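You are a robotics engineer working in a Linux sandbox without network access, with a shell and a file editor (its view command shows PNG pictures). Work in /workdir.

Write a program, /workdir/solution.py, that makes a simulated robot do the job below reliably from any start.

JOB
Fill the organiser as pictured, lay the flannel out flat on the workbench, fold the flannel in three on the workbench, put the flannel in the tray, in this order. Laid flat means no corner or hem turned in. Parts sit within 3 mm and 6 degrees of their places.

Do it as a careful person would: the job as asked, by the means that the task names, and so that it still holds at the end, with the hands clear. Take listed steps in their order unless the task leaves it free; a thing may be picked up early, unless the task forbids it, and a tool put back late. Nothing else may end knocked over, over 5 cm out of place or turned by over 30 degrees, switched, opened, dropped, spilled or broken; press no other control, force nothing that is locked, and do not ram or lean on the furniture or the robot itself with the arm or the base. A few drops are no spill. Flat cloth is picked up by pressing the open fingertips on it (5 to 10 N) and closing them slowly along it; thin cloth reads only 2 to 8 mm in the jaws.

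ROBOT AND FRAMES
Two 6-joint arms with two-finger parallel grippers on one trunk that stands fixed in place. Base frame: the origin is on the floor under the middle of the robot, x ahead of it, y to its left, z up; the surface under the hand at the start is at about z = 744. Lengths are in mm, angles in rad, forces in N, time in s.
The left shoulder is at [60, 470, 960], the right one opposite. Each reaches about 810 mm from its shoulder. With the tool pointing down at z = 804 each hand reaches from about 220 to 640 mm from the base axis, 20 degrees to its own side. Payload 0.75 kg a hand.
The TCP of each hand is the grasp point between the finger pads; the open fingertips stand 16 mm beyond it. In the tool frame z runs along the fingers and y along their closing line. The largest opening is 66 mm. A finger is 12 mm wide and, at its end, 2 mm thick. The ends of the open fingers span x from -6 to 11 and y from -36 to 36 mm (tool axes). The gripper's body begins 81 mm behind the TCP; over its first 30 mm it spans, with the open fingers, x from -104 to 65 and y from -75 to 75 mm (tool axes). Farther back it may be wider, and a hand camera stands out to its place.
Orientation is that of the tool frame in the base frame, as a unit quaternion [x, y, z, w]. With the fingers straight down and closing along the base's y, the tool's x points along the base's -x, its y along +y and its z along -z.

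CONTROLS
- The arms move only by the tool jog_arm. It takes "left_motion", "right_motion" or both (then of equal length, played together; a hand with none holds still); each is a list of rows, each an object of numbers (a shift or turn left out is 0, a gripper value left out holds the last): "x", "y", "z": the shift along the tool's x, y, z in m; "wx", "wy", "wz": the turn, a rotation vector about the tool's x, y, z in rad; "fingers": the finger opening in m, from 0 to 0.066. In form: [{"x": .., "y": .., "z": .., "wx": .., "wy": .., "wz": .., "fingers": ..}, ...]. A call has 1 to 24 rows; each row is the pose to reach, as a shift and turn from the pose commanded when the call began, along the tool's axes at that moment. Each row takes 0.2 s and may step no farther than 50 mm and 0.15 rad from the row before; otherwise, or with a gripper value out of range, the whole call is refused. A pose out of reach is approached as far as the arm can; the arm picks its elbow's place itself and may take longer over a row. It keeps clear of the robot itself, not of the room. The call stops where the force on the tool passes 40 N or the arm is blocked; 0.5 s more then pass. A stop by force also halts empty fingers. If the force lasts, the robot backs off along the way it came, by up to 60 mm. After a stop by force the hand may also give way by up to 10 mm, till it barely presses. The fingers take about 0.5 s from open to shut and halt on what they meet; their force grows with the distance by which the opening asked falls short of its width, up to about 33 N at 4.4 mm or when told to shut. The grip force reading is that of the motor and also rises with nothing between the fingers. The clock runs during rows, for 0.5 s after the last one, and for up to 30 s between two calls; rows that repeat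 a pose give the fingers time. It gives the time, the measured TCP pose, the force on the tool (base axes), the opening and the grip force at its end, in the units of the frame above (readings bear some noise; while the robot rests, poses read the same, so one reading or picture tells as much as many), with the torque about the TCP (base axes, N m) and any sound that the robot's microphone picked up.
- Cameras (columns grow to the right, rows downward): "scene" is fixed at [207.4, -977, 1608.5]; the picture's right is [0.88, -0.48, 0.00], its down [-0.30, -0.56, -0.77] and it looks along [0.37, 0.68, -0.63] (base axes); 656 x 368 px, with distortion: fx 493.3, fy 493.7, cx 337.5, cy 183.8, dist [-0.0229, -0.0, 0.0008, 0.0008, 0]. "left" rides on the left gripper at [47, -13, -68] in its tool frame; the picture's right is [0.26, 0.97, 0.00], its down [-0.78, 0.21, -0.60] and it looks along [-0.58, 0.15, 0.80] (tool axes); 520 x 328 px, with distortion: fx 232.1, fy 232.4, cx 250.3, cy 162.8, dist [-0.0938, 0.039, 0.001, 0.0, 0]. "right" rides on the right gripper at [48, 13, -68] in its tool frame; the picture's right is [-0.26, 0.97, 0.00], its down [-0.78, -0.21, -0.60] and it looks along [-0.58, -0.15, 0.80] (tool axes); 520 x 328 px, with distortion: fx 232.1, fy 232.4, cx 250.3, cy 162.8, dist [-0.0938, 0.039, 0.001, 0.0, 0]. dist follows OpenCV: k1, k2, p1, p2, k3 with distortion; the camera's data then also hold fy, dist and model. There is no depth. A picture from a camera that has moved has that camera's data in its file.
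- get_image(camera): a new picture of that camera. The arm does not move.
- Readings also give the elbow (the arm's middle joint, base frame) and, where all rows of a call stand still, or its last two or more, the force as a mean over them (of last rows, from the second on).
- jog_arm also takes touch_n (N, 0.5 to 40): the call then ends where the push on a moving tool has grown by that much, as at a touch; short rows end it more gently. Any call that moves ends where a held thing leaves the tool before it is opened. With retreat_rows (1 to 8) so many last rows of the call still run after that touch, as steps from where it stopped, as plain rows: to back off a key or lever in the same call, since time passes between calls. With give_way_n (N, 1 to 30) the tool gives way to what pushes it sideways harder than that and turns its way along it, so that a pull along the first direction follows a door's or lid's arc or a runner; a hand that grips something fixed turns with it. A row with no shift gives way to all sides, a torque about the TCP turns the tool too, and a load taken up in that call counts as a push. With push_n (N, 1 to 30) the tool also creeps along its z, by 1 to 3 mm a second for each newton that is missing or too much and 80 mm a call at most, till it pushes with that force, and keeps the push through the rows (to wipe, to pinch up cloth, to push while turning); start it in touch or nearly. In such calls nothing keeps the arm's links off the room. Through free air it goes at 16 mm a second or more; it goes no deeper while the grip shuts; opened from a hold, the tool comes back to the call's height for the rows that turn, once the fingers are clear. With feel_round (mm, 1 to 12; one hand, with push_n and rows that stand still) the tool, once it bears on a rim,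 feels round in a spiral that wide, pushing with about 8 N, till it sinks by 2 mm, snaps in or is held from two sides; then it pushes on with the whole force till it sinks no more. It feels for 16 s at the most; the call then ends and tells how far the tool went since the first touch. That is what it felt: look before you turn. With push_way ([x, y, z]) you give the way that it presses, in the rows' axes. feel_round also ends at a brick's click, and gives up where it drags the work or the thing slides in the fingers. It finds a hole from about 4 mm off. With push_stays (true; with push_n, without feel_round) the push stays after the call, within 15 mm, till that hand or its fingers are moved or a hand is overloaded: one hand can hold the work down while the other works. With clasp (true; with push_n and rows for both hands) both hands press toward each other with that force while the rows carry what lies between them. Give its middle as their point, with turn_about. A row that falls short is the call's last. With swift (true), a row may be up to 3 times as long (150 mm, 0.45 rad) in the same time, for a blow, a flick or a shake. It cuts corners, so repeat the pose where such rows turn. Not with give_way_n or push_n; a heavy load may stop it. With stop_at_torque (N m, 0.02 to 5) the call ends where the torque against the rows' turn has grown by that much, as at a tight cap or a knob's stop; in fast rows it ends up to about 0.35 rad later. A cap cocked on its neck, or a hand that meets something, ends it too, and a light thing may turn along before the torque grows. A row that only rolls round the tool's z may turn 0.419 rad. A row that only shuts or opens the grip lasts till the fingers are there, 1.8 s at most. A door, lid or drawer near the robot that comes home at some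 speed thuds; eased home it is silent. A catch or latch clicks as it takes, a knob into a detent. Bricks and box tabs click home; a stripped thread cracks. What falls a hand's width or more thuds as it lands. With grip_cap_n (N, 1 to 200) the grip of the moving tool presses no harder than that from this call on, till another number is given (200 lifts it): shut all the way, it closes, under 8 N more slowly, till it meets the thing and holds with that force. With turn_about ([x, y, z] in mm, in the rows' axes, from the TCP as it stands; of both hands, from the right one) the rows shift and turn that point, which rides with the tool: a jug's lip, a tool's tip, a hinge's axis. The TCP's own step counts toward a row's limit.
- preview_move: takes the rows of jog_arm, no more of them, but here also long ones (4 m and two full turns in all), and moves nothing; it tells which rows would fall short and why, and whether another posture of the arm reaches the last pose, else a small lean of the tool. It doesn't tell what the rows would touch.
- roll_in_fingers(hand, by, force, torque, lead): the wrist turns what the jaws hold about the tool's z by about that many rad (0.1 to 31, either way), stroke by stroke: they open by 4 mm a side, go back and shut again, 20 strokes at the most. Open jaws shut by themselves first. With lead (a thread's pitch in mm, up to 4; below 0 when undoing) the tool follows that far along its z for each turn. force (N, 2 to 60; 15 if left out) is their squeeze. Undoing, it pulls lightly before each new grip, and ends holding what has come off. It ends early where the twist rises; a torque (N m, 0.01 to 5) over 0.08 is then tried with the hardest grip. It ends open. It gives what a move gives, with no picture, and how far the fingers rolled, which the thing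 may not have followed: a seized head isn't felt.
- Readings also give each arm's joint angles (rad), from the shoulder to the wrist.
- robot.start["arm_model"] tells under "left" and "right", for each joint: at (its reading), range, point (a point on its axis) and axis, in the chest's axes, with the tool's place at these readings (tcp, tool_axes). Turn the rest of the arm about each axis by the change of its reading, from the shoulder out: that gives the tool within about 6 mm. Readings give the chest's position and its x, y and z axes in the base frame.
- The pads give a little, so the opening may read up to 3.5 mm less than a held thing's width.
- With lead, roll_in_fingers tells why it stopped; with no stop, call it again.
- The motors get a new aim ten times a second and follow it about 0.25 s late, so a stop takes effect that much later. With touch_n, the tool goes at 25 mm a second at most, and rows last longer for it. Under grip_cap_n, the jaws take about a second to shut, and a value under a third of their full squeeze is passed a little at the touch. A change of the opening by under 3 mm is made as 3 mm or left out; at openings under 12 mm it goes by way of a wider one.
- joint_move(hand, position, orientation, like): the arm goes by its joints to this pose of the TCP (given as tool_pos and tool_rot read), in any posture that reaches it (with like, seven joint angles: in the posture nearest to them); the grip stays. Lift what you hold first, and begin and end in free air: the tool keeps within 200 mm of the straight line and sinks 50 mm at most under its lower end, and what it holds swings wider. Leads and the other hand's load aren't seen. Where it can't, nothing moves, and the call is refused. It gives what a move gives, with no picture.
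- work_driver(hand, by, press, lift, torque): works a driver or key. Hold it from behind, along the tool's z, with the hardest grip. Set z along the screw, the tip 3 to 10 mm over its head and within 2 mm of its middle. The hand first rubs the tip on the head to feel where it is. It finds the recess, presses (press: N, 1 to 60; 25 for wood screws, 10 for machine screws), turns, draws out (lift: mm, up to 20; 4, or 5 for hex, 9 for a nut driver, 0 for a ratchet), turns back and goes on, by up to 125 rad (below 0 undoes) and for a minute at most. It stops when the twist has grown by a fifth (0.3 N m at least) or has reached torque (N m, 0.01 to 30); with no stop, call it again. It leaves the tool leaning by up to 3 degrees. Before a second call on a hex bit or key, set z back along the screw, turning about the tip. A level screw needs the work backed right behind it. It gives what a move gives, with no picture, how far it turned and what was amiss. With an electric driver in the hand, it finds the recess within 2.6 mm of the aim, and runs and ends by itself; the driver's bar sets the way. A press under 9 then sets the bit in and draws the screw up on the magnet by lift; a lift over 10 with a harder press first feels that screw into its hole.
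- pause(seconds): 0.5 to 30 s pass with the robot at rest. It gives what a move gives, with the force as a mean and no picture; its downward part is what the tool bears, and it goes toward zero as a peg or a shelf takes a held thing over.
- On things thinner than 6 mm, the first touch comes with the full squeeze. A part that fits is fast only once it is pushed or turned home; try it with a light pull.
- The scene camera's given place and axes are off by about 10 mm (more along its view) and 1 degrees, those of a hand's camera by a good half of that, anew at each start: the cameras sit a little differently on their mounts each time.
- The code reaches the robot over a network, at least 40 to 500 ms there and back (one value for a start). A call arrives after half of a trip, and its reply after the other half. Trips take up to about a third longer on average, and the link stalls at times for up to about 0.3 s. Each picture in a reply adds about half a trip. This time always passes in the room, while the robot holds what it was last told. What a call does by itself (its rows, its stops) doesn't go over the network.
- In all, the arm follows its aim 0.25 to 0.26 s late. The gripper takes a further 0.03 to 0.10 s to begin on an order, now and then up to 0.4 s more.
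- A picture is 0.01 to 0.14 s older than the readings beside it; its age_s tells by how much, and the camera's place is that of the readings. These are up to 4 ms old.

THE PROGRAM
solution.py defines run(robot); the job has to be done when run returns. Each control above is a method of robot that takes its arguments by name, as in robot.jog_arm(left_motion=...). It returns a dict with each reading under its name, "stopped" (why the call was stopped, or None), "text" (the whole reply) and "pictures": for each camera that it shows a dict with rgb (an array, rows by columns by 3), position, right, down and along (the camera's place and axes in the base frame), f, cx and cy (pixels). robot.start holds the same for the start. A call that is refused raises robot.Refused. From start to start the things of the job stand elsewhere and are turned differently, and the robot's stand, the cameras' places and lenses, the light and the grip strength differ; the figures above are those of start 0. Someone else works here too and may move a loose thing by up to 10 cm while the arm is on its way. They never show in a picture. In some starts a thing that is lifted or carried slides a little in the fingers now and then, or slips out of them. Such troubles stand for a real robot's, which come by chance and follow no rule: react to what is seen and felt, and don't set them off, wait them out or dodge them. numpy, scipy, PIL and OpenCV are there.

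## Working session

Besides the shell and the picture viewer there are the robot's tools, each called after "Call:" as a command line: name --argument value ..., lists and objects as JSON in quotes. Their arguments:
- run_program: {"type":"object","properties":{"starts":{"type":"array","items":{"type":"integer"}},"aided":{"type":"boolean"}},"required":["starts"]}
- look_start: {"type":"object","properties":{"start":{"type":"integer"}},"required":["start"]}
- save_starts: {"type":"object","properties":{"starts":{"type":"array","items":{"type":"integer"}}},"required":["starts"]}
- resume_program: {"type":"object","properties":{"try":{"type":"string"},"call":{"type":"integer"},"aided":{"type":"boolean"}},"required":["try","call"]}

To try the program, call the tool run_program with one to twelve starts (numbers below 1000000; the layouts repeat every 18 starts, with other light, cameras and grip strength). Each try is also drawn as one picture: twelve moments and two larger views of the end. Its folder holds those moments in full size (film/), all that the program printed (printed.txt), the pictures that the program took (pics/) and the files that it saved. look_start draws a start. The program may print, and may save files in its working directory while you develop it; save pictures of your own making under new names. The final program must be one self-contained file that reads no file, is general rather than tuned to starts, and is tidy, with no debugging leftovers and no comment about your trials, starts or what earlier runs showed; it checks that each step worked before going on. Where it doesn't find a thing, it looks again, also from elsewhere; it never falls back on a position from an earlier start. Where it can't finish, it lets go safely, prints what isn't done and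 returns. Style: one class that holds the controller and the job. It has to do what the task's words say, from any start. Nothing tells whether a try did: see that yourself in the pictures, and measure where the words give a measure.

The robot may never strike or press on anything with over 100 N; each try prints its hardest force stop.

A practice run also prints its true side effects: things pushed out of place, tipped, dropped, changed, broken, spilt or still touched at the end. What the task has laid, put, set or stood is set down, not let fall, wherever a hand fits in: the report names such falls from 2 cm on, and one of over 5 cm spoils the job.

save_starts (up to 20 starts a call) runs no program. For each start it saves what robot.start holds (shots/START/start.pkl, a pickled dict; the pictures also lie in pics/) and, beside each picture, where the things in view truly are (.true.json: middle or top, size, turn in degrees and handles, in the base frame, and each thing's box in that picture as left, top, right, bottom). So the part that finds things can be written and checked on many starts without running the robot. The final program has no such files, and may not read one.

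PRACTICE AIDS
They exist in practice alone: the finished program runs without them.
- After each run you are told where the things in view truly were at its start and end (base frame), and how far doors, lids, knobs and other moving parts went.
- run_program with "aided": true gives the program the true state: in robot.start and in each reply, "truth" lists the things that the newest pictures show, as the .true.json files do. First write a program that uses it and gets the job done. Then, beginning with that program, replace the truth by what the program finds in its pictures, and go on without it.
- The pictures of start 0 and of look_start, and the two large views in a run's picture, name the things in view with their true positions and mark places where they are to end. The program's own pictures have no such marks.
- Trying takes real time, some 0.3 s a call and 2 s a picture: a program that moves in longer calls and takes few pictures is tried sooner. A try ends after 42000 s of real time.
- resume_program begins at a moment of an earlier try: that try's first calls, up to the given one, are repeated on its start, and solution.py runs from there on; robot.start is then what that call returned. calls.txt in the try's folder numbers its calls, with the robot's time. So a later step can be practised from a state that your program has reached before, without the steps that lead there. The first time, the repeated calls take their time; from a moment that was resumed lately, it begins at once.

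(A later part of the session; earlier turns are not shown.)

```bash
cd /workdir && ls && wc -l src/* && cat build.py
```

```text
build.py
dev.py
ds.py
e1.py
e10.py
e2.py
e3.py
e4.py
e5.py
e6.py
e7.py
e8.py
e9.py
exp_base.py
fing.py
job.py
kin.py
lay.py
lib.py
mont.py
o.sh
o2.py
oc.sh
off.py
pics
pnp.py
pv.py
runs
shots
solution.py
src
start0
sub.py
t1.py
t10.py
t11.py
t12.py
t13.py
t14.py
t15.py
t16.py
t17.py
t18.py
t19.py
t2.py
t20.py
t3.py
t4.py
t5.py
t6.py
t7.py
t8.py
t9.py
tab.py
tmp
   21 src/00_head.py
   23 src/05_init.py
   73 src/10_math.py
  196 src/20_arm.py
  153 src/30_pictures.py
  259 src/40_calib.py
   44 src/45_clear.py
  257 src/50_parts.py
  338 src/60_fill.py
  147 src/70_seecloth.py
  179 src/80_cloth.py
 1690 total
"""build.py                 -> final solution.py
   build.py exp.py [run mark] -> dev solution (dev.py + exp.py's main(job)); with run/mark embeds the state for resume_program"""
import sys,glob,pickle,base64,zlib
body=''.join(open(f).read() for f in sorted(glob.glob('src/*.py'))).rstrip()+'\n'
open('job.py','w').write(body)
if len(sys.argv)==1:
    open('solution.py','w').write(body+'\n\ndef run(robot):\n    FacialJob(robot).run()\n')
elif sys.argv[1]!='-':
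    s=body+open('dev.py').read()+open(sys.argv[1]).read()
    if len(sys.argv)>2:
        n,st=pickle.load(open(f'runs/{sys.argv[2]}/log.pkl','rb'))['marks'][sys.argv[3]]
        n+=int(open(f'runs/{sys.argv[2]}/calls.txt').read().strip().split('\n')[-1].split()[0])-len(pickle.load(open(f'runs/{sys.argv[2]}/log.pkl','rb'))['log'])+1
        s+=f'\nSTATE={base64.b64encode(zlib.compress(pickle.dumps(st)))!r}\n'; print('resume at call',n)
    open('solution.py','w').write(s); compile(s,'s','exec')
```

```bash
cd /workdir && cat src/00_head* src/05_init* src/10_math* src/20_arm*
```

```text
"""Fill the facial organiser, then spread the flannel, fold it in three and put it in the tray.

Lengths are in mm and poses are 4x4 matrices in the base frame. Joint angles are in rad; other
angles are in degrees.
"""
import itertools
import re
from types import SimpleNamespace

import cv2
import numpy as np
from numpy.linalg import inv, norm
from scipy.spatial.transform import Rotation


class FacialJob:
    """The controller of both arms and the job that it does."""

    class Trouble(Exception):
        """Something that keeps the job from going on."""

    def __init__(self, robot):
        self.robot = robot
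        start = robot.start
        self.bench = 744.0
        self.places, self.parts, self.sightings, self.seated = {}, {}, [], []
        self.grasp = self.front = self.lane = self.cloth = None
        self.arms = {}
        for hand in self.HANDS:
            model = start["arm_model"][hand]
            self.arms[hand] = SimpleNamespace(
                shoulder=self.frame(np.round(np.add(start["chest position"], model["point"][1]))),
                limits=np.array(model["range"])[self.JOINTS], errors=np.zeros(17), lead=np.zeros((2, 6)),
                aim_unsure=False, tints=np.empty((0, 2)), cast=np.zeros(2), level=self.BENCH_LEVEL)
        self.read(start)
        for hand, arm in self.arms.items():
            arm.goal, arm.aim = arm.read, self.aim_for(arm, arm.q, 0)
            arm.mount = inv(arm.read) @ self.given_camera(start["pictures"][hand])

    @classmethod
    def given_camera(cls, picture):
        axes = np.column_stack([picture["right"], picture["down"], picture["along"]])
        return cls.frame(picture["position"], Rotation.from_matrix(axes).as_matrix())

    # ------------------------------------------------------------------ geometry

    @staticmethod
    def frame(position=(0, 0, 0), rotation=None):
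        pose = np.eye(4)
        pose[:3, 3] = position
        if rotation is not None:
            pose[:3, :3] = rotation
        return pose

    @staticmethod
    def turn(axes, *degrees):
        """The rotation by the given angles about moving axes, such as "ZY"."""
        return Rotation.from_euler(axes, degrees, degrees=True).as_matrix().reshape(3, 3)

    @classmethod
    def twist(cls, vector):
        """The pose for a shift and a rotation vector."""
        return cls.frame(vector[:3], Rotation.from_rotvec(vector[3:]).as_matrix())

    @staticmethod
    def untwist(pose):
        return np.r_[pose[:3, 3], Rotation.from_matrix(pose[:3, :3]).as_rotvec()]

    @classmethod
    def between(cls, first, second, share):
        return first @ cls.twist(cls.untwist(inv(first) @ second) * share)

    @classmethod
    def raised(cls, pose, height):
        return cls.frame((0, 0, height)) @ pose

    @classmethod
    def downward(cls, yaw=0.0, pitch=0.0, roll=0.0):
        """A tool orientation; a pitch above zero points the fingers back under the camera."""
        return cls.turn("ZYX", yaw, pitch, roll) @ np.diag([-1.0, 1.0, -1.0])

    @staticmethod
    def apply(pose, points):
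        return np.asarray(points, float) @ pose[:3, :3].T + pose[:3, 3]

    @staticmethod
    def unit(vectors):
        return vectors / np.maximum(norm(vectors, axis=-1, keepdims=True), 1e-9)

    @staticmethod
    def bearing(vector):
        return float(np.degrees(np.arctan2(vector[1], vector[0])))

    @classmethod
    def place_of(cls, pose):
        """A pose's x, y and yaw."""
        return np.r_[pose[:2, 3], cls.bearing(pose[:, 0])]

    @staticmethod
    def wrap(degrees, period=360.0):
        return (degrees + period / 2) % period - period / 2

    @staticmethod
    def solve(misfit, start, softness, spread, rounds=3):
        """Robust Gauss-Newton. The unknowns are expected within `spread` of zero.

        Gives the unknowns and the information that the misfit holds about them.
        """
        x = np.array(start, float)
        for _ in range(rounds):
            base = misfit(x)
            slope = np.array([misfit(x + d) - base for d in np.diag(spread * 1e-3)]).T / (spread * 1e-3)
            weighted = slope.T / (1 + (base / softness) ** 2)
            information = weighted @ slope
            x -= np.linalg.solve(information + np.diag(spread ** -2.0), weighted @ base + x / spread ** 2)
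        return x, information

    # ------------------------------------------------------------------ arms

    HANDS = ("left", "right")
    SIDE = {"left": 1, "right": -1}
    JOINTS = [0, 1, 3, 4, 5, 6]
    JOINT_SIGN = {"left": np.array([-1, 1, 1, -1, 1, -1]), "right": np.ones(6)}
    UPPER_ARM, ELBOW_OFFSET, FOREARM, WRIST = 300.0, 59.5, 300.0, 199.7
    LEAST_STEP = np.array([0.4, 0.6, 0.6, 1.2, 1.2, 3]) * 1e-3
    STIFFNESS = np.array([100, 265, 227, 60, 45, 40])
    WIDE = 66.0
    HEADROOM = 125.0
    TIP = np.array([3.0, 0.0, 16.5])

    def chain(self, q):
        """The tool pose relative to the shoulder."""
        q = np.degrees(q)
        upper = self.turn("ZY", *q[:2])
        fore = self.turn("ZY", q[0], q[1] + q[2])
        tool = fore @ self.turn("ZYZ", *q[3:])
        elbow = upper @ [self.ELBOW_OFFSET, 0, self.UPPER_ARM]
        return self.frame(elbow + fore[:, 2] * self.FOREARM + tool[:, 2] * self.WRIST, tool)

    def unchain(self, pose):
        """The joint angles for a tool pose relative to the shoulder; stretched if it is too far."""
        wrist = pose[:3, 3] - self.WRIST * pose[:3, 2]
        upper, fore = np.hypot(self.ELBOW_OFFSET, self.UPPER_ARM), self.FOREARM
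        crook = np.arctan2(self.ELBOW_OFFSET, self.UPPER_ARM)
        bend = np.arccos(np.clip((wrist @ wrist - upper ** 2 - fore ** 2) / (2 * upper * fore), -1, 1))
        waist = np.arctan2(wrist[1], wrist[0])
        lean = np.arctan2(norm(wrist[:2]), wrist[2]) - np.arctan2(fore * np.sin(bend), upper + fore * np.cos(bend))
        rest = self.turn("ZY", *np.degrees([waist, lean + bend])).T @ pose[:3, :3]
        return np.array([waist, lean - crook, bend + crook, np.arctan2(rest[1, 2], rest[0, 2]),
                         np.arccos(np.clip(rest[2, 2], -1, 1)), np.arctan2(rest[2, 1], -rest[2, 0])])

    def shoulder(self, hand, errors=None):
        errors = self.arms[hand].errors if errors is None else errors
        return self.arms[hand].shoulder @ self.twist(np.r_[errors[12:17], 0])

    def mount(self, hand, errors=None):
        """The pose of the hand's camera in its tool frame."""
        errors = self.arms[hand].errors if errors is None else errors
        return self.arms[hand].mount @ self.twist(errors[6:12])

    def tool(self, hand, q=None, errors=None):
        """The calibrated tool pose for joint readings, by default the present ones."""
        arm = self.arms[hand]
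        errors = arm.errors if errors is None else errors
        return self.shoulder(hand, errors) @ self.chain((arm.q if q is None else q) + errors[:6])

    def joints(self, hand, pose):
        """The joint readings at which the tool truly has this pose."""
        return self.unchain(inv(self.shoulder(hand)) @ pose) - self.arms[hand].errors[:6]

    def reaches(self, hand, pose):
        """Whether the pose lies clear of the joints' limits, of a stretched elbow or wrist and of the arm's foot."""
        q, limits = self.joints(hand, pose), self.arms[hand].limits
        body = self.apply(pose, [(0, 0, 0), (0, 0, -self.WRIST), (-30, 0, -110)]) - self.arms[hand].shoulder[:3, 3]
        return bool(np.all(q > limits[:, 0] + 0.07) and np.all(q < limits[:, 1] - 0.07)
                    and 0.4 < q[2] < 2.62 and q[4] > 0.35 and abs(q[3]) < 1.9 and norm(body[:, :2], axis=1).min() > 150)

    def allows(self, hand, pose):
        """Whether the robot itself finds that the arm can go to a pose from above."""
        arm, rows, last = self.arms[hand], [], np.zeros(6)
        for stop in self.line(hand, self.tool(hand), self.raised(pose, 100), np.linspace(0.2, 1, 5)) + [pose]:
            move = self.untwist(inv(arm.aim) @ self.aim_for(arm, self.joints(hand, stop), 0))
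            if norm(move[3:] - last[3:]) > np.pi:
                move[3:] *= 1 - 2 * np.pi / norm(move[3:])
            rows, last = rows + [self.row(move)], move
        short = re.search(r"short: row ([\d, ]+)", self.robot.preview_move(**{hand + "_motion": rows})["text"])
        return not short or str(len(rows)) not in short[1]

    def pressing(self, hand, pose, force, point=TIP):
        """The pose to go to, so that the soft joints press a point of the tool down with this force at the given pose."""
        q = self.joints(hand, pose)
        heights = np.array([self.apply(self.tool(hand, q + step), point)[2] for step in np.eye(7, 6) * 1e-3])
        return self.tool(hand, q - (heights[:6] - heights[6]) * force / self.STIFFNESS)

    def read(self, reply):
        """Take over the readings of a reply."""
        for hand, arm in self.arms.items():
            arm.read = self.frame(reply[hand + "_tool_pos"],
                                  Rotation.from_quat(reply[hand + "_tool_rot"]).as_matrix())
            motors = np.array(reply[hand + "_joint angles"])[self.JOINTS] * self.JOINT_SIGN[hand]
            derived = self.unchain(inv(arm.shoulder) @ arm.read)
            arm.q = derived if np.abs(derived - motors).max() < 0.02 else motors
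            arm.opening = reply[hand + "_opening"]
            arm.force = np.array(reply[hand + "_contact_force"], float)

    @staticmethod
    def row(move):
        return dict(zip(("x", "y", "z", "wx", "wy", "wz"), map(float, move * [1e-3, 1e-3, 1e-3, 1, 1, 1])))

    def send(self, aims, fingers=None, **options):
        """Play lists of aims (uncalibrated poses, by hand). Gives why it was stopped, or None."""
        fingers = fingers or {}
        count = len(next(iter(aims.values())))
        steps, last = [], {hand: self.arms[hand].aim for hand in aims}
        for k in range(count):
            moves = [self.untwist(inv(last[hand]) @ aims[hand][k]) for hand in aims]
            cuts = int(max(max(norm(m[:3]) / 48, norm(m[3:]) / 0.145) for m in moves)) + 1
            steps += [(k, {hand: self.between(last[hand], aims[hand][k], cut / cuts) for hand in aims})
                      for cut in range(1, cuts + 1)]
            last = steps[-1][1]
        for first in range(0, len(steps), 24):
            batch, motions = steps[first:first + 24], {}
            for hand in aims:
                rows = motions[hand + "_motion"] = []
                for k, poses in batch:
                    rows.append(self.row(self.untwist(inv(self.arms[hand].aim) @ poses[hand])))
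                    if hand in fingers:
                        opening = np.broadcast_to(fingers[hand], count)[k]
                        rows[-1]["fingers"] = float(np.clip(opening, 0, self.WIDE)) / 1000
            reply = self.robot.jog_arm(**motions, **options)
            self.read(reply)
            if reply["stopped"]:
                for arm in self.arms.values():
                    arm.aim, arm.aim_unsure = arm.read, True
                return reply["stopped"]
            for hand in aims:
                self.arms[hand].aim = batch[-1][1][hand]
                self.arms[hand].aim_unsure |= "out of reach" in reply["text"]
        return None

    def aim_for(self, arm, q, way):
        """The aim that brings the joints to these readings against weight and friction, going the given ways."""
        reach = np.sin(q[1])
        sag = np.array([0, 14.3 + 14.2 * reach, 7.3, 0, 0, 0])
        friction = np.array([2.4, 11.1 + 8.8 * reach, 7.6, 4.2, 4.4, 3.5])
        learnt = (arm.lead[0] * (1 - way) + arm.lead[1] * (1 + way)) / 2
        return arm.shoulder @ self.chain(q + (way * friction - sag) / 1000 + learnt)

    def follow(self, paths, fingers=None, free=True, **options):
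        """Lead the tools through calibrated poses. What is left over after a move through free air is learnt."""
        aims, ends = {}, {}
        for hand, path in paths.items():
            arm = self.arms[hand]
            aims[hand], before, way = [], arm.q, np.zeros(6)
            for pose in path:
                q = self.joints(hand, pose)
                moves = np.abs(q - before) > self.LEAST_STEP
                way, before = np.where(moves, np.sign(q - before), way), np.where(moves, q, before)
                aims[hand].append(self.aim_for(arm, q, way))
            ends[hand], arm.goal = (q, way), path[-1]
        stopped = self.send(aims, fingers, **options)
        for hand, (q, way) in ends.items():
            arm = self.arms[hand]
            if stopped:
                arm.goal = self.tool(hand)
            elif free and (arm.aim_unsure or np.abs(q - arm.q).max() > 0.025):
                arm.aim, arm.aim_unsure = self.aim_for(arm, arm.q, way), False
            elif free:
                share = np.where([way < 0, way > 0], 0.35, 0.15 * np.abs(way))
                arm.lead = np.clip(arm.lead + share * np.clip(q - arm.q, -0.015, 0.015), -0.03, 0.03)
        return stopped

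    def line(self, hand, start, goal, shares):
        """Poses on a straight line, turning the way round that the wrist can go."""
        first, last = self.joints(hand, start), self.joints(hand, goal)
        return [self.frame(start[:3, 3] + (goal[:3, 3] - start[:3, 3]) * share,
                           self.tool(hand, first + (last - first) * share)[:3, :3]) for share in shares]

    def travel(self, routes, speed=180.0, fingers=None, free=True, **options):
        """Move one or both hands through equally many waypoints, easing in and out."""
        routes = {hand: [self.tool(hand)] + list(route) for hand, route in routes.items()}
        spans = []
        for hand, route in routes.items():
            q = np.array([self.joints(hand, pose) for pose in route])
            lengths = norm(np.diff([pose[:3, 3] for pose in route], axis=0), axis=1)
            spans.append(np.maximum(lengths / (speed * 0.2), np.abs(np.diff(q, axis=0)).max(1) / 0.125))
        marks = np.r_[0, np.cumsum(np.max(spans, axis=0) + 1e-6)]
        count = int(marks[-1]) + (1 if marks[-1] < 0.5 else 2)
        pace = np.minimum(np.minimum(np.arange(count) + 1, np.arange(count)[::-1] + 0.6), 2.0)
        progress = np.interp(np.cumsum(pace) / pace.sum() * marks[-1], marks, np.arange(len(marks)))
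        legs = np.minimum(progress.astype(int), len(marks) - 2)
        paths = {hand: [pose for leg in np.unique(legs)
                        for pose in self.line(hand, route[leg], route[leg + 1], progress[legs == leg] - leg)]
                 for hand, route in routes.items()}
        return self.follow(paths, fingers, free, **options)

    def move(self, hand, *route, speed=180.0, opening=None, free=True, **options):
        fingers = None if opening is None else {hand: opening}
        return self.travel({hand: route}, speed, fingers, free, **options)

    def settle(self, goals, within=1.0, point=TIP, tries=6):
        """Nudge the tools till a point on them lies over its goal; the height counts less."""
        for _ in range(tries):
            astray = {hand: [goal] for hand, goal in goals.items()
                      if norm((self.apply(goal, point) - self.apply(self.tool(hand), point)) * [1, 1, 0.4]) > within}
            if not astray or self.follow(astray):
                break

    def grip(self, openings, rows=1, **options):
        """Move the fingers evenly to the openings while the arms hold still."""
        fingers = {hand: np.linspace(self.arms[hand].opening, opening, rows + 1)[1:]
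                   for hand, opening in openings.items()}
        return self.send({hand: [self.arms[hand].aim] * rows for hand in openings}, fingers, **options)
```

```bash
cd /workdir && cat src/70_* src/80_*
```

```text
    # ------------------------------------------------------------------ seeing the flannel

    LENGTH, WIDTH, THICKNESS = 390.0, 245.0, 3.0
    CELL = 2.0

    def on_bench(self, x, y, yaw=0.0):
        return self.frame((x, y, self.bench), self.turn("Z", yaw))

    def map_cloth(self, views):
        """The flannel as pictures show it from above; None if they show too little of it."""
        points = self.grid(self.frame((480, 0, self.bench + self.THICKNESS)), (400, 660), self.CELL)
        painted = self.paint(views, "flannel", points)
        mask = cv2.morphologyEx((painted > 0).astype(np.uint8), cv2.MORPH_CLOSE, np.ones((3, 3), np.uint8))
        contour = max(cv2.findContours(mask, cv2.RETR_EXTERNAL, cv2.CHAIN_APPROX_NONE)[0], key=cv2.contourArea, default=None)
        if contour is None or cv2.contourArea(contour) < 1000:
            return None
        mask = cv2.drawContours(np.zeros_like(mask), [contour], 0, 1, -1)
        return SimpleNamespace(
            views=views, points=points[mask > 0], outline=points[contour[:, 0, 1], contour[:, 0, 0]],
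            depths=cv2.distanceTransform(mask, cv2.DIST_L2, 5)[mask > 0] * self.CELL,
            unseen=points[(cv2.dilate(mask, np.ones((9, 9), np.uint8)) > 0) & (painted == 0)],
            share=mask.sum() * self.CELL ** 2 / (self.LENGTH * self.WIDTH))

    def roughness(self, cloth, points):
        """How much the shading changes at points of the flannel; it is small where one layer lies flat."""
        total, count = 0.0, 1e-3
        for view in cloth.views:
            shade = np.log(cv2.GaussianBlur(view.grey, (0, 0), 1.0) + 10)
            pixels = self.project(view, points[:, None] + [(3, 0, 0), (-3, 0, 0), (0, 3, 0), (0, -3, 0)])
            clear = self.sample(cv2.erode(view.clear, np.ones((7, 7))), pixels).min(1)
            total, count = total + clear * np.ptp(self.sample(shade, pixels), axis=1), count + clear
        return 100 * total / count

    def cloth_corners(self, cloth):
        """The outline's sharp corners in turn, each with its place, the two ways its edges go and its roughness."""
        outline, corners = cloth.outline, []
        arms = [self.unit(np.roll(outline, shift, 0) - outline) for shift in (14, -14)]
        sharpness = np.where(np.cross(*arms)[:, 2] < 0, (arms[0] * arms[1]).sum(1), -1)
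        while sharpness.max() > -0.5:
            at = sharpness.argmax()
            sharpness[(at + np.arange(-14, 15)) % len(outline)] = -1
            edges = [outline[(at + way * np.arange(4, 20)) % len(outline)] for way in (-1, 1)]
            ways = [self.unit(edge[8:].mean(0) - edge[:8].mean(0)) for edge in edges]
            shares = np.linalg.lstsq(np.c_[ways[0], -ways[1]], edges[1].mean(0) - edges[0].mean(0), rcond=None)[0]
            place = outline[at] + (edges[0].mean(0) + shares[0] * ways[0] - outline[at]).clip(-5, 5)
            close = (norm(cloth.points - place, axis=1) < 70) & (cloth.depths > 9)
            rough = np.percentile(np.r_[self.roughness(cloth, cloth.points[close]), 99], 85)
            corners.append(SimpleNamespace(at=at, place=place, ways=ways, rough=rough))
        return sorted(corners, key=lambda corner: corner.at)

    def see_cloth(self, near):
        """Look round a point, and if need be all over the bench, till the flannel's whole outline has been seen."""
        spots = [near + (0, 75, 0), near + (0, -75, 0)]
        elsewhere = [self.on_bench(x, y)[:3, 3] for y in (100, -100, -300, 300) for x in (350, 600)]
        views, cloth = [], None
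        for count in range(10):
            spot = spots.pop(0) if spots else cloth.unseen[len(cloth.unseen) // 2] if cloth else elsewhere.pop(0)
            hand = "left" if spot[1] > 30 else "right"
            views += filter(None, [self.visit(hand, spot, 360, -self.SIDE[hand] * (90, 90, 20)[count % 3], 20)])
            self.park(hand)
            cloth = None if spots else self.map_cloth(views)
            if cloth and len(cloth.unseen) < 12 * count:
                self.cloth = cloth
                self.note_cloth()
                return cloth
        raise self.Trouble("the flannel was not found")

    def drift(self, view, point):
        """How far a close picture shows the flannel round a point to be from where it was mapped; None if it is gone."""
        points, play = self.grid(self.frame(point), 56, 1), 12
        now = self.paint([view], "flannel", points)[play:-play, play:-play]
        scores = cv2.matchTemplate(np.sign(self.paint(self.cloth.views, "flannel", points)), now, cv2.TM_CCORR)
        shifts = -self.grid(self.frame(), play, 1).reshape(-1, 3)
        scores = scores.ravel() / (np.abs(now).sum() + 1) - norm(shifts, axis=1) / 400
        self.say('drift', shifts[scores.argmax()], round(scores.max(), 2))
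        return shifts[scores.argmax()] if scores.max() > 0.75 else None

    def box(self, cloth):
        """The pose of the least rectangle round the flannel, with x away from the robot, and its two sizes."""
        centre, size, angle = cv2.minAreaRect(cloth.outline[:, :2].astype(np.float32))
        yaw = self.wrap(angle, 90)
        return self.on_bench(*centre, yaw), np.roll(size, round((angle - yaw) / 90)) + self.CELL

    def end_corners(self, cloth, end):
        """Where the edges of a flat or folded flannel meet at its far (1) or near (-1) end, by hand."""
        pose, size = self.box(cloth)
        corners = {}
        for hand, side in self.SIDE.items():
            x, y, _ = (self.apply(inv(pose), cloth.outline) * [end, side, 1]).T
            on_end = (x > 0) & (np.abs(size[1] / 2 - y - 50) < 20)
            on_side = (y > 0) & (np.abs(size[0] / 2 - x - 40) < 20)
            reach = [np.median(np.r_[values, whole / 2]) + 1 for values, whole in zip((x[on_end], y[on_side]), size)]
            corners[hand] = self.apply(pose, (end * reach[0], side * reach[1], 0))
        return corners

    def is_oblong(self, cloth, length, within, notch):
        """Whether the flannel shows as a rectangle of this length, with no corner missing by more than `notch`."""
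        size = self.box(cloth)[1]
        corners = [corner for end in (-1, 1) for corner in self.end_corners(cloth, end).values()]
        return bool(np.abs(size - (length, self.WIDTH)).max() < within
                    and len(cloth.points) * self.CELL ** 2 > np.prod(size - within)
                    and max(norm((cloth.outline - corner)[:, :2], axis=1).min() for corner in corners) < notch)

    def find_hem(self, cloth):
        """The corners of a short side that lies free and flat, by hand; None if there is no such side."""
        corners, hems = self.cloth_corners(cloth), []
        for right, left in zip(corners, corners[1:] + corners[:1]):
            hem = {"left": left.place, "right": right.place}
            x, y, _ = self.apply(inv(self.hem_pose(hem)), cloth.points).T
            band = (np.abs(y) < 100) & (np.abs(x + 28) < 18)
            if (abs(norm(left.place - right.place) - self.WIDTH + 10) < 25 and x[np.abs(y) < 100].max(initial=0) < 20
                    and band.sum() * self.CELL ** 2 > 0.85 * 200 * 36):
                hems.append((np.percentile(self.roughness(cloth, cloth.points[(x > -60) & (cloth.depths > 9)]), 92), hem))
        self.say('hems', [round(float(h[0]), 1) for h in hems])
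        rough, hem = min(hems, key=lambda item: item[0], default=(np.inf, None))
        return hem if rough < 6 else None

    def hem_pose(self, hem):
        """The pose of the middle of a hem, with y toward its left corner."""
        return self.on_bench(*(hem["left"] + hem["right"])[:2] / 2, self.wrap(self.bearing(hem["left"] - hem["right"]) - 90))

    def margins(self, points):
        """How far points on the bench lie from its front edge and from what stands on it."""
        flat = points.reshape(-1, 3) * [1, 1, 0] + [0, 0, self.bench]
        margins = [self.apply(inv(self.front), flat)[:, 0]]
        for name in self.places:
            margins.append(self.outside(*(np.abs(self.apply(inv(self.landmark(name)), flat))[:, :2] - self.LANDMARKS[name][:2]).T))
        return np.min(margins, axis=0).reshape(points.shape[:-1])

    def plan_lane(self, views):
        """Choose where the flannel is to lie flat: with room all round, and its far corners near to both arms."""
        self.front = self.find_border([view for view in views if view.camera[0, 3] > 320], "bench", self.on_bench(230, 50), 600)
        if self.front is None:
            raise self.Trouble("the edge of the workbench was not found")
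        self.front = self.front @ self.frame((4, 0, 0))
        best, step = -np.inf, 4
        for yaw in range(-20, 21, 2):
            pose = self.on_bench(450, 50, yaw)
            points = self.grid(pose, 400, step)
            shape = np.ones([round(size / step) + 1 for size in (self.LENGTH, self.WIDTH)], np.uint8)
            room = cv2.erode(self.margins(points).astype(np.float32), shape, borderValue=-999)
            reach = np.max([norm(points + pose[:3, :3] @ (self.LENGTH / 2, side * self.SPAN / 2, 0)
                                 - self.arms[hand].shoulder[:3, 3], axis=-1) for hand, side in self.SIDE.items()], axis=0)
            scores = 8 * np.minimum(room, 14) + 2 * np.minimum(room, 28) - reach
            if scores.max() > best:
                best, self.lane = scores.max(), self.frame(points.reshape(-1, 3)[scores.argmax()], pose[:3, :3])

    # ------------------------------------------------------------------ handling the flannel

    # With a corner pinched in each hand: the distance between the fingertips, and how far they are from the hem.
    SPAN, BITE = 192.0, 22.0
    LONGEST_REACH = 735.0

    def tip_pose(self, point, yaw, pitch=0.0):
        """The tool pose that has the fingertips at a point."""
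        return self.frame(point, self.downward(yaw, pitch)) @ self.frame(-self.TIP)

    def touch_pose(self, hand, point, yaw, steepest=36):
        """A tool pose with both fingertips on the cloth round a point, pitched as little as will do; or None."""
        point = np.r_[point[:2], self.bench + self.THICKNESS]
        for pitch, astray in sorted(itertools.product(range(-steepest, steepest + 1, 3), range(-18, 19, 3)),
                                    key=lambda option: abs(option[0]) + 3 * abs(option[1])):
            pose = self.tip_pose(point, yaw + astray, pitch)
            if self.reaches(hand, pose) and self.joints(hand, self.raised(pose, 40))[2] > 0.5:
                return pose
        return None

    def leaning(self, hand, point, rotation):
        """The tool pose with the fingertips at a point, leant away from the shoulder as far as the reach needs."""
        axis = self.unit(np.cross(point - self.arms[hand].shoulder[:3, 3], [0, 0, 1]))
        for lean in np.radians(np.arange(0, 70, 2)):
            pose = self.frame(point, Rotation.from_rotvec(axis * lean).as_matrix() @ rotation) @ self.frame(-self.TIP)
            if self.joints(hand, pose)[2] > 0.8 - 0.4 * lean:
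                break
        return pose

    def press(self, poses, opening, force):
        """Take a last look at the cloth and press the open fingertips on it. Tells whether it was still there."""
        self.travel({hand: [self.raised(pose, height) for height in (150, 80)] for hand, pose in poses.items()},
                    180, dict.fromkeys(poses, opening), grip_cap_n=200)
        shifts = {hand: self.drift(self.look(hand), self.apply(pose, self.TIP)) for hand, pose in poses.items()}
        if any(shift is None for shift in shifts.values()):
            return False
        poses = {hand: self.frame(shifts[hand]) @ pose for hand, pose in poses.items()}
        self.travel({hand: [self.raised(pose, 15)] for hand, pose in poses.items()}, 80, free=False)
        self.travel({hand: [pose, self.pressing(hand, pose, force)] for hand, pose in poses.items()}, 40, free=False)
        return True

    def pinch(self, poses, opening=50.0, force=7.0):
        """Press the open fingertips on the cloth and close them slowly. Tells whether every hand holds cloth."""
        if not self.press(poses, opening, force):
            return False
        for rows in (10, 3, 2, 1):
            if not self.grip(dict.fromkeys(poses, 0), rows):
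                break
        self.st('pinched')
        return self.holding_cloth(poses)

    def holding_cloth(self, hands):
        return all(self.arms[hand].opening > 0.8 for hand in hands)

    def lead_cloth(self, stops, speed=70):
        """Move the hands that hold cloth through a list of poses by hand. Tells whether they have kept hold of it."""
        for poses in stops:
            for _ in range(3):
                stopped = self.travel({hand: [pose] for hand, pose in poses.items()}, speed, free=False)
                self.st('led')
                if not self.holding_cloth(poses):
                    return False
                if not stopped:
                    break
        return True

    def slide(self, point, change):
        """Press open fingers on a point of the flannel and slide it along the bench by a change of pose."""
        turn, plans = np.clip(self.bearing(change[:, 0]), -60, 60), []
        for (hand, side), yaw in itertools.product(self.SIDE.items(), range(-90, 91, 15)):
            poses = [self.touch_pose(hand, point + (self.apply(change, point) - point) * share, yaw + turn * share)
                     for share in np.linspace(0, 1, 5)]
            if all(pose is not None for pose in poses):
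                room = min(self.clearance(pose, ignore=["bench"]) for pose in poses)
                plans.append((min(room, 15) - 100 * max(pose[2, 2] for pose in poses) - abs(yaw) / 30, hand, poses))
        if not plans:
            raise self.Trouble("the flannel is out of reach")
        _, hand, poses = max(plans, key=lambda plan: plan[0])
        self.say('slide', hand, point, self.apply(change, point) - point, round(turn))
        if self.press({hand: poses[0]}, self.WIDE, 5):
            self.move(hand, *[self.pressing(hand, pose, 5) for pose in poses], speed=50, free=False)
            self.move(hand, self.raised(poses[-1], 60), speed=80, free=False)
        self.park(hand)

    def corner_poses(self, hem, end):
        """Tool poses for pinching up the corners of a far (1) or near (-1) hem across; None if there is no room."""
        frame, poses = self.hem_pose(hem), {}
        for hand, side in self.SIDE.items():
            point = hem[hand] - 9 * (end * frame[:3, 0] + side * frame[:3, 1])
            overhang = 11 - self.apply(inv(self.front), point)[0]
            pose = self.touch_pose(hand, point + max(overhang, 0) * self.front[:3, 0],
                                   self.bearing(frame[:, 0]) - side * (90 - 45 * end), 33)
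            if pose is None or overhang > 10 or self.clearance(pose, 50, ["bench"]) < 2:
                return None
            poses[hand] = pose
        return poses if abs(self.bearing(frame[:, 0])) < 35 else None

    def along_hem(self, frame, ahead, height, yaw=45.0, pitch=0.0, span=SPAN):
        """Poses for both hands that hold a hem's corners ahead of a frame on the bench."""
        return {hand: self.leaning(hand, self.apply(frame, (ahead, side * span / 2, height)),
                                   self.downward(self.bearing(frame[:, 0]) - side * yaw, pitch))
                for hand, side in self.SIDE.items()}

    def release(self, *hands):
        """Open the fingers just above the bench and take the hands away."""
        self.grip(dict.fromkeys(hands, 54), 6)
        self.travel({hand: [self.raised(self.tool(hand), 50) @ self.frame((0, 0, -30))] for hand in hands}, 80)
        self.park(*hands)
        self.grip(dict.fromkeys(hands, self.WIDE))

    def lay_out(self, hem):
        """Hang the flannel up by the pinched hem and trail it out along the lane."""
        far = self.lane @ self.frame((self.LENGTH / 2 - self.BITE, 0, 0))
        while any(norm((self.apply(far, (0, side * self.SPAN / 2, 0)) - self.arms[hand].shoulder[:3, 3])[:2])
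                  > self.LONGEST_REACH for hand, side in self.SIDE.items()):
            far = far @ self.frame((-4, 0, 0))
        stops = [self.along_hem(self.hem_pose(hem), *stop) for stop in [(-25, 50), (-70, 220)]]
        stops += [self.along_hem(far, *stop) for stop in [(-390, 420), (-350, 340), (-160, 165), (0, 15)]]
        self.lead_cloth(stops, 110)
        self.release(*self.HANDS)

    def spread(self):
        """Lay the flannel out flat in the lane."""
        for _ in range(14):
            cloth = self.cloth
            if self.is_oblong(cloth, self.LENGTH, 14, 8):
                if self.margins(cloth.outline).min() > -4:
                    return
                pose = self.box(cloth)[0]
                self.slide(self.apply(pose, (90, 0, 0)), self.lane @ inv(pose))
            else:
                hem = self.find_hem(cloth)
                if hem is None:
                    raise self.Trouble("no hem")
                poses = self.corner_poses(hem, 1)
                if poses is None:
                    pose = self.hem_pose(hem)
                    self.slide(self.apply(pose, (-115, -20, 0)), self.lane @ self.frame((20, 0, 0)) @ inv(pose))
                elif self.pinch(poses):
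                    self.lay_out(hem)
                else:
                    self.release(*self.HANDS)
            self.see_cloth(self.lane[:3, 3])
            self.mark(f'spread{_}')
        raise self.Trouble("the flannel would not lie flat")

    def fold_over(self, hem, end, distance, height):
        """Take the pinched far (1) or near (-1) hem over in an arc and lay it down so far from where it was."""
        frame = self.hem_pose(hem)

        def stop(ahead, above, share, span=self.SPAN):
            return self.along_hem(frame, -end * ahead, above, 90 + 90 * end * (share - 0.5),
                                  -24 * np.sqrt(4 * share * (1 - share)), span)

        self.lead_cloth([stop(35, 35, 0), stop(0.33 * distance, 80, 0.3), stop(0.5 * distance, 95, 0.5),
                         stop(0.7 * distance, 75, 0.8), stop(distance - 28, height, 1)])
        sweep = [stop(distance - 28 + 7 * step, height, 1, self.SPAN + 8 * step) for step in range(1, 9)]
        self.follow({hand: [poses[hand] for poses in sweep] for hand in self.HANDS},
                    dict.fromkeys(self.HANDS, np.minimum(np.arange(1, 9) * 12, 36)), free=False)
        self.release(*self.HANDS)

    def fold(self, end):
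        """Fold in the near (-1) third, or the far (1) one over it. Tells whether the outline is then as it should be."""
        for _ in range(5):
            pose, (length, _) = self.box(self.cloth)
            hem = self.end_corners(self.cloth, end)
            poses = self.corner_poses(hem, end)
            if poses is None:
                goal = self.lane @ self.frame(((length - self.LENGTH) / 2 + 10 * (end > 0), 0, 0))
                ahead = 1 if self.apply(inv(pose), goal[:3, 3])[0] > 0 else -1
                self.slide(self.apply(pose, (ahead * (length / 2 - 80), 0, 0)), goal @ inv(pose))
            elif self.pinch(poses):
                self.fold_over(hem, end, length - 4 if end > 0 else 0.595 * length, 21 if end > 0 else 14)
                self.see_cloth(pose[:3, 3])
                return
            else:
                self.release(*self.HANDS)
            self.see_cloth(self.lane[:3, 3])
```

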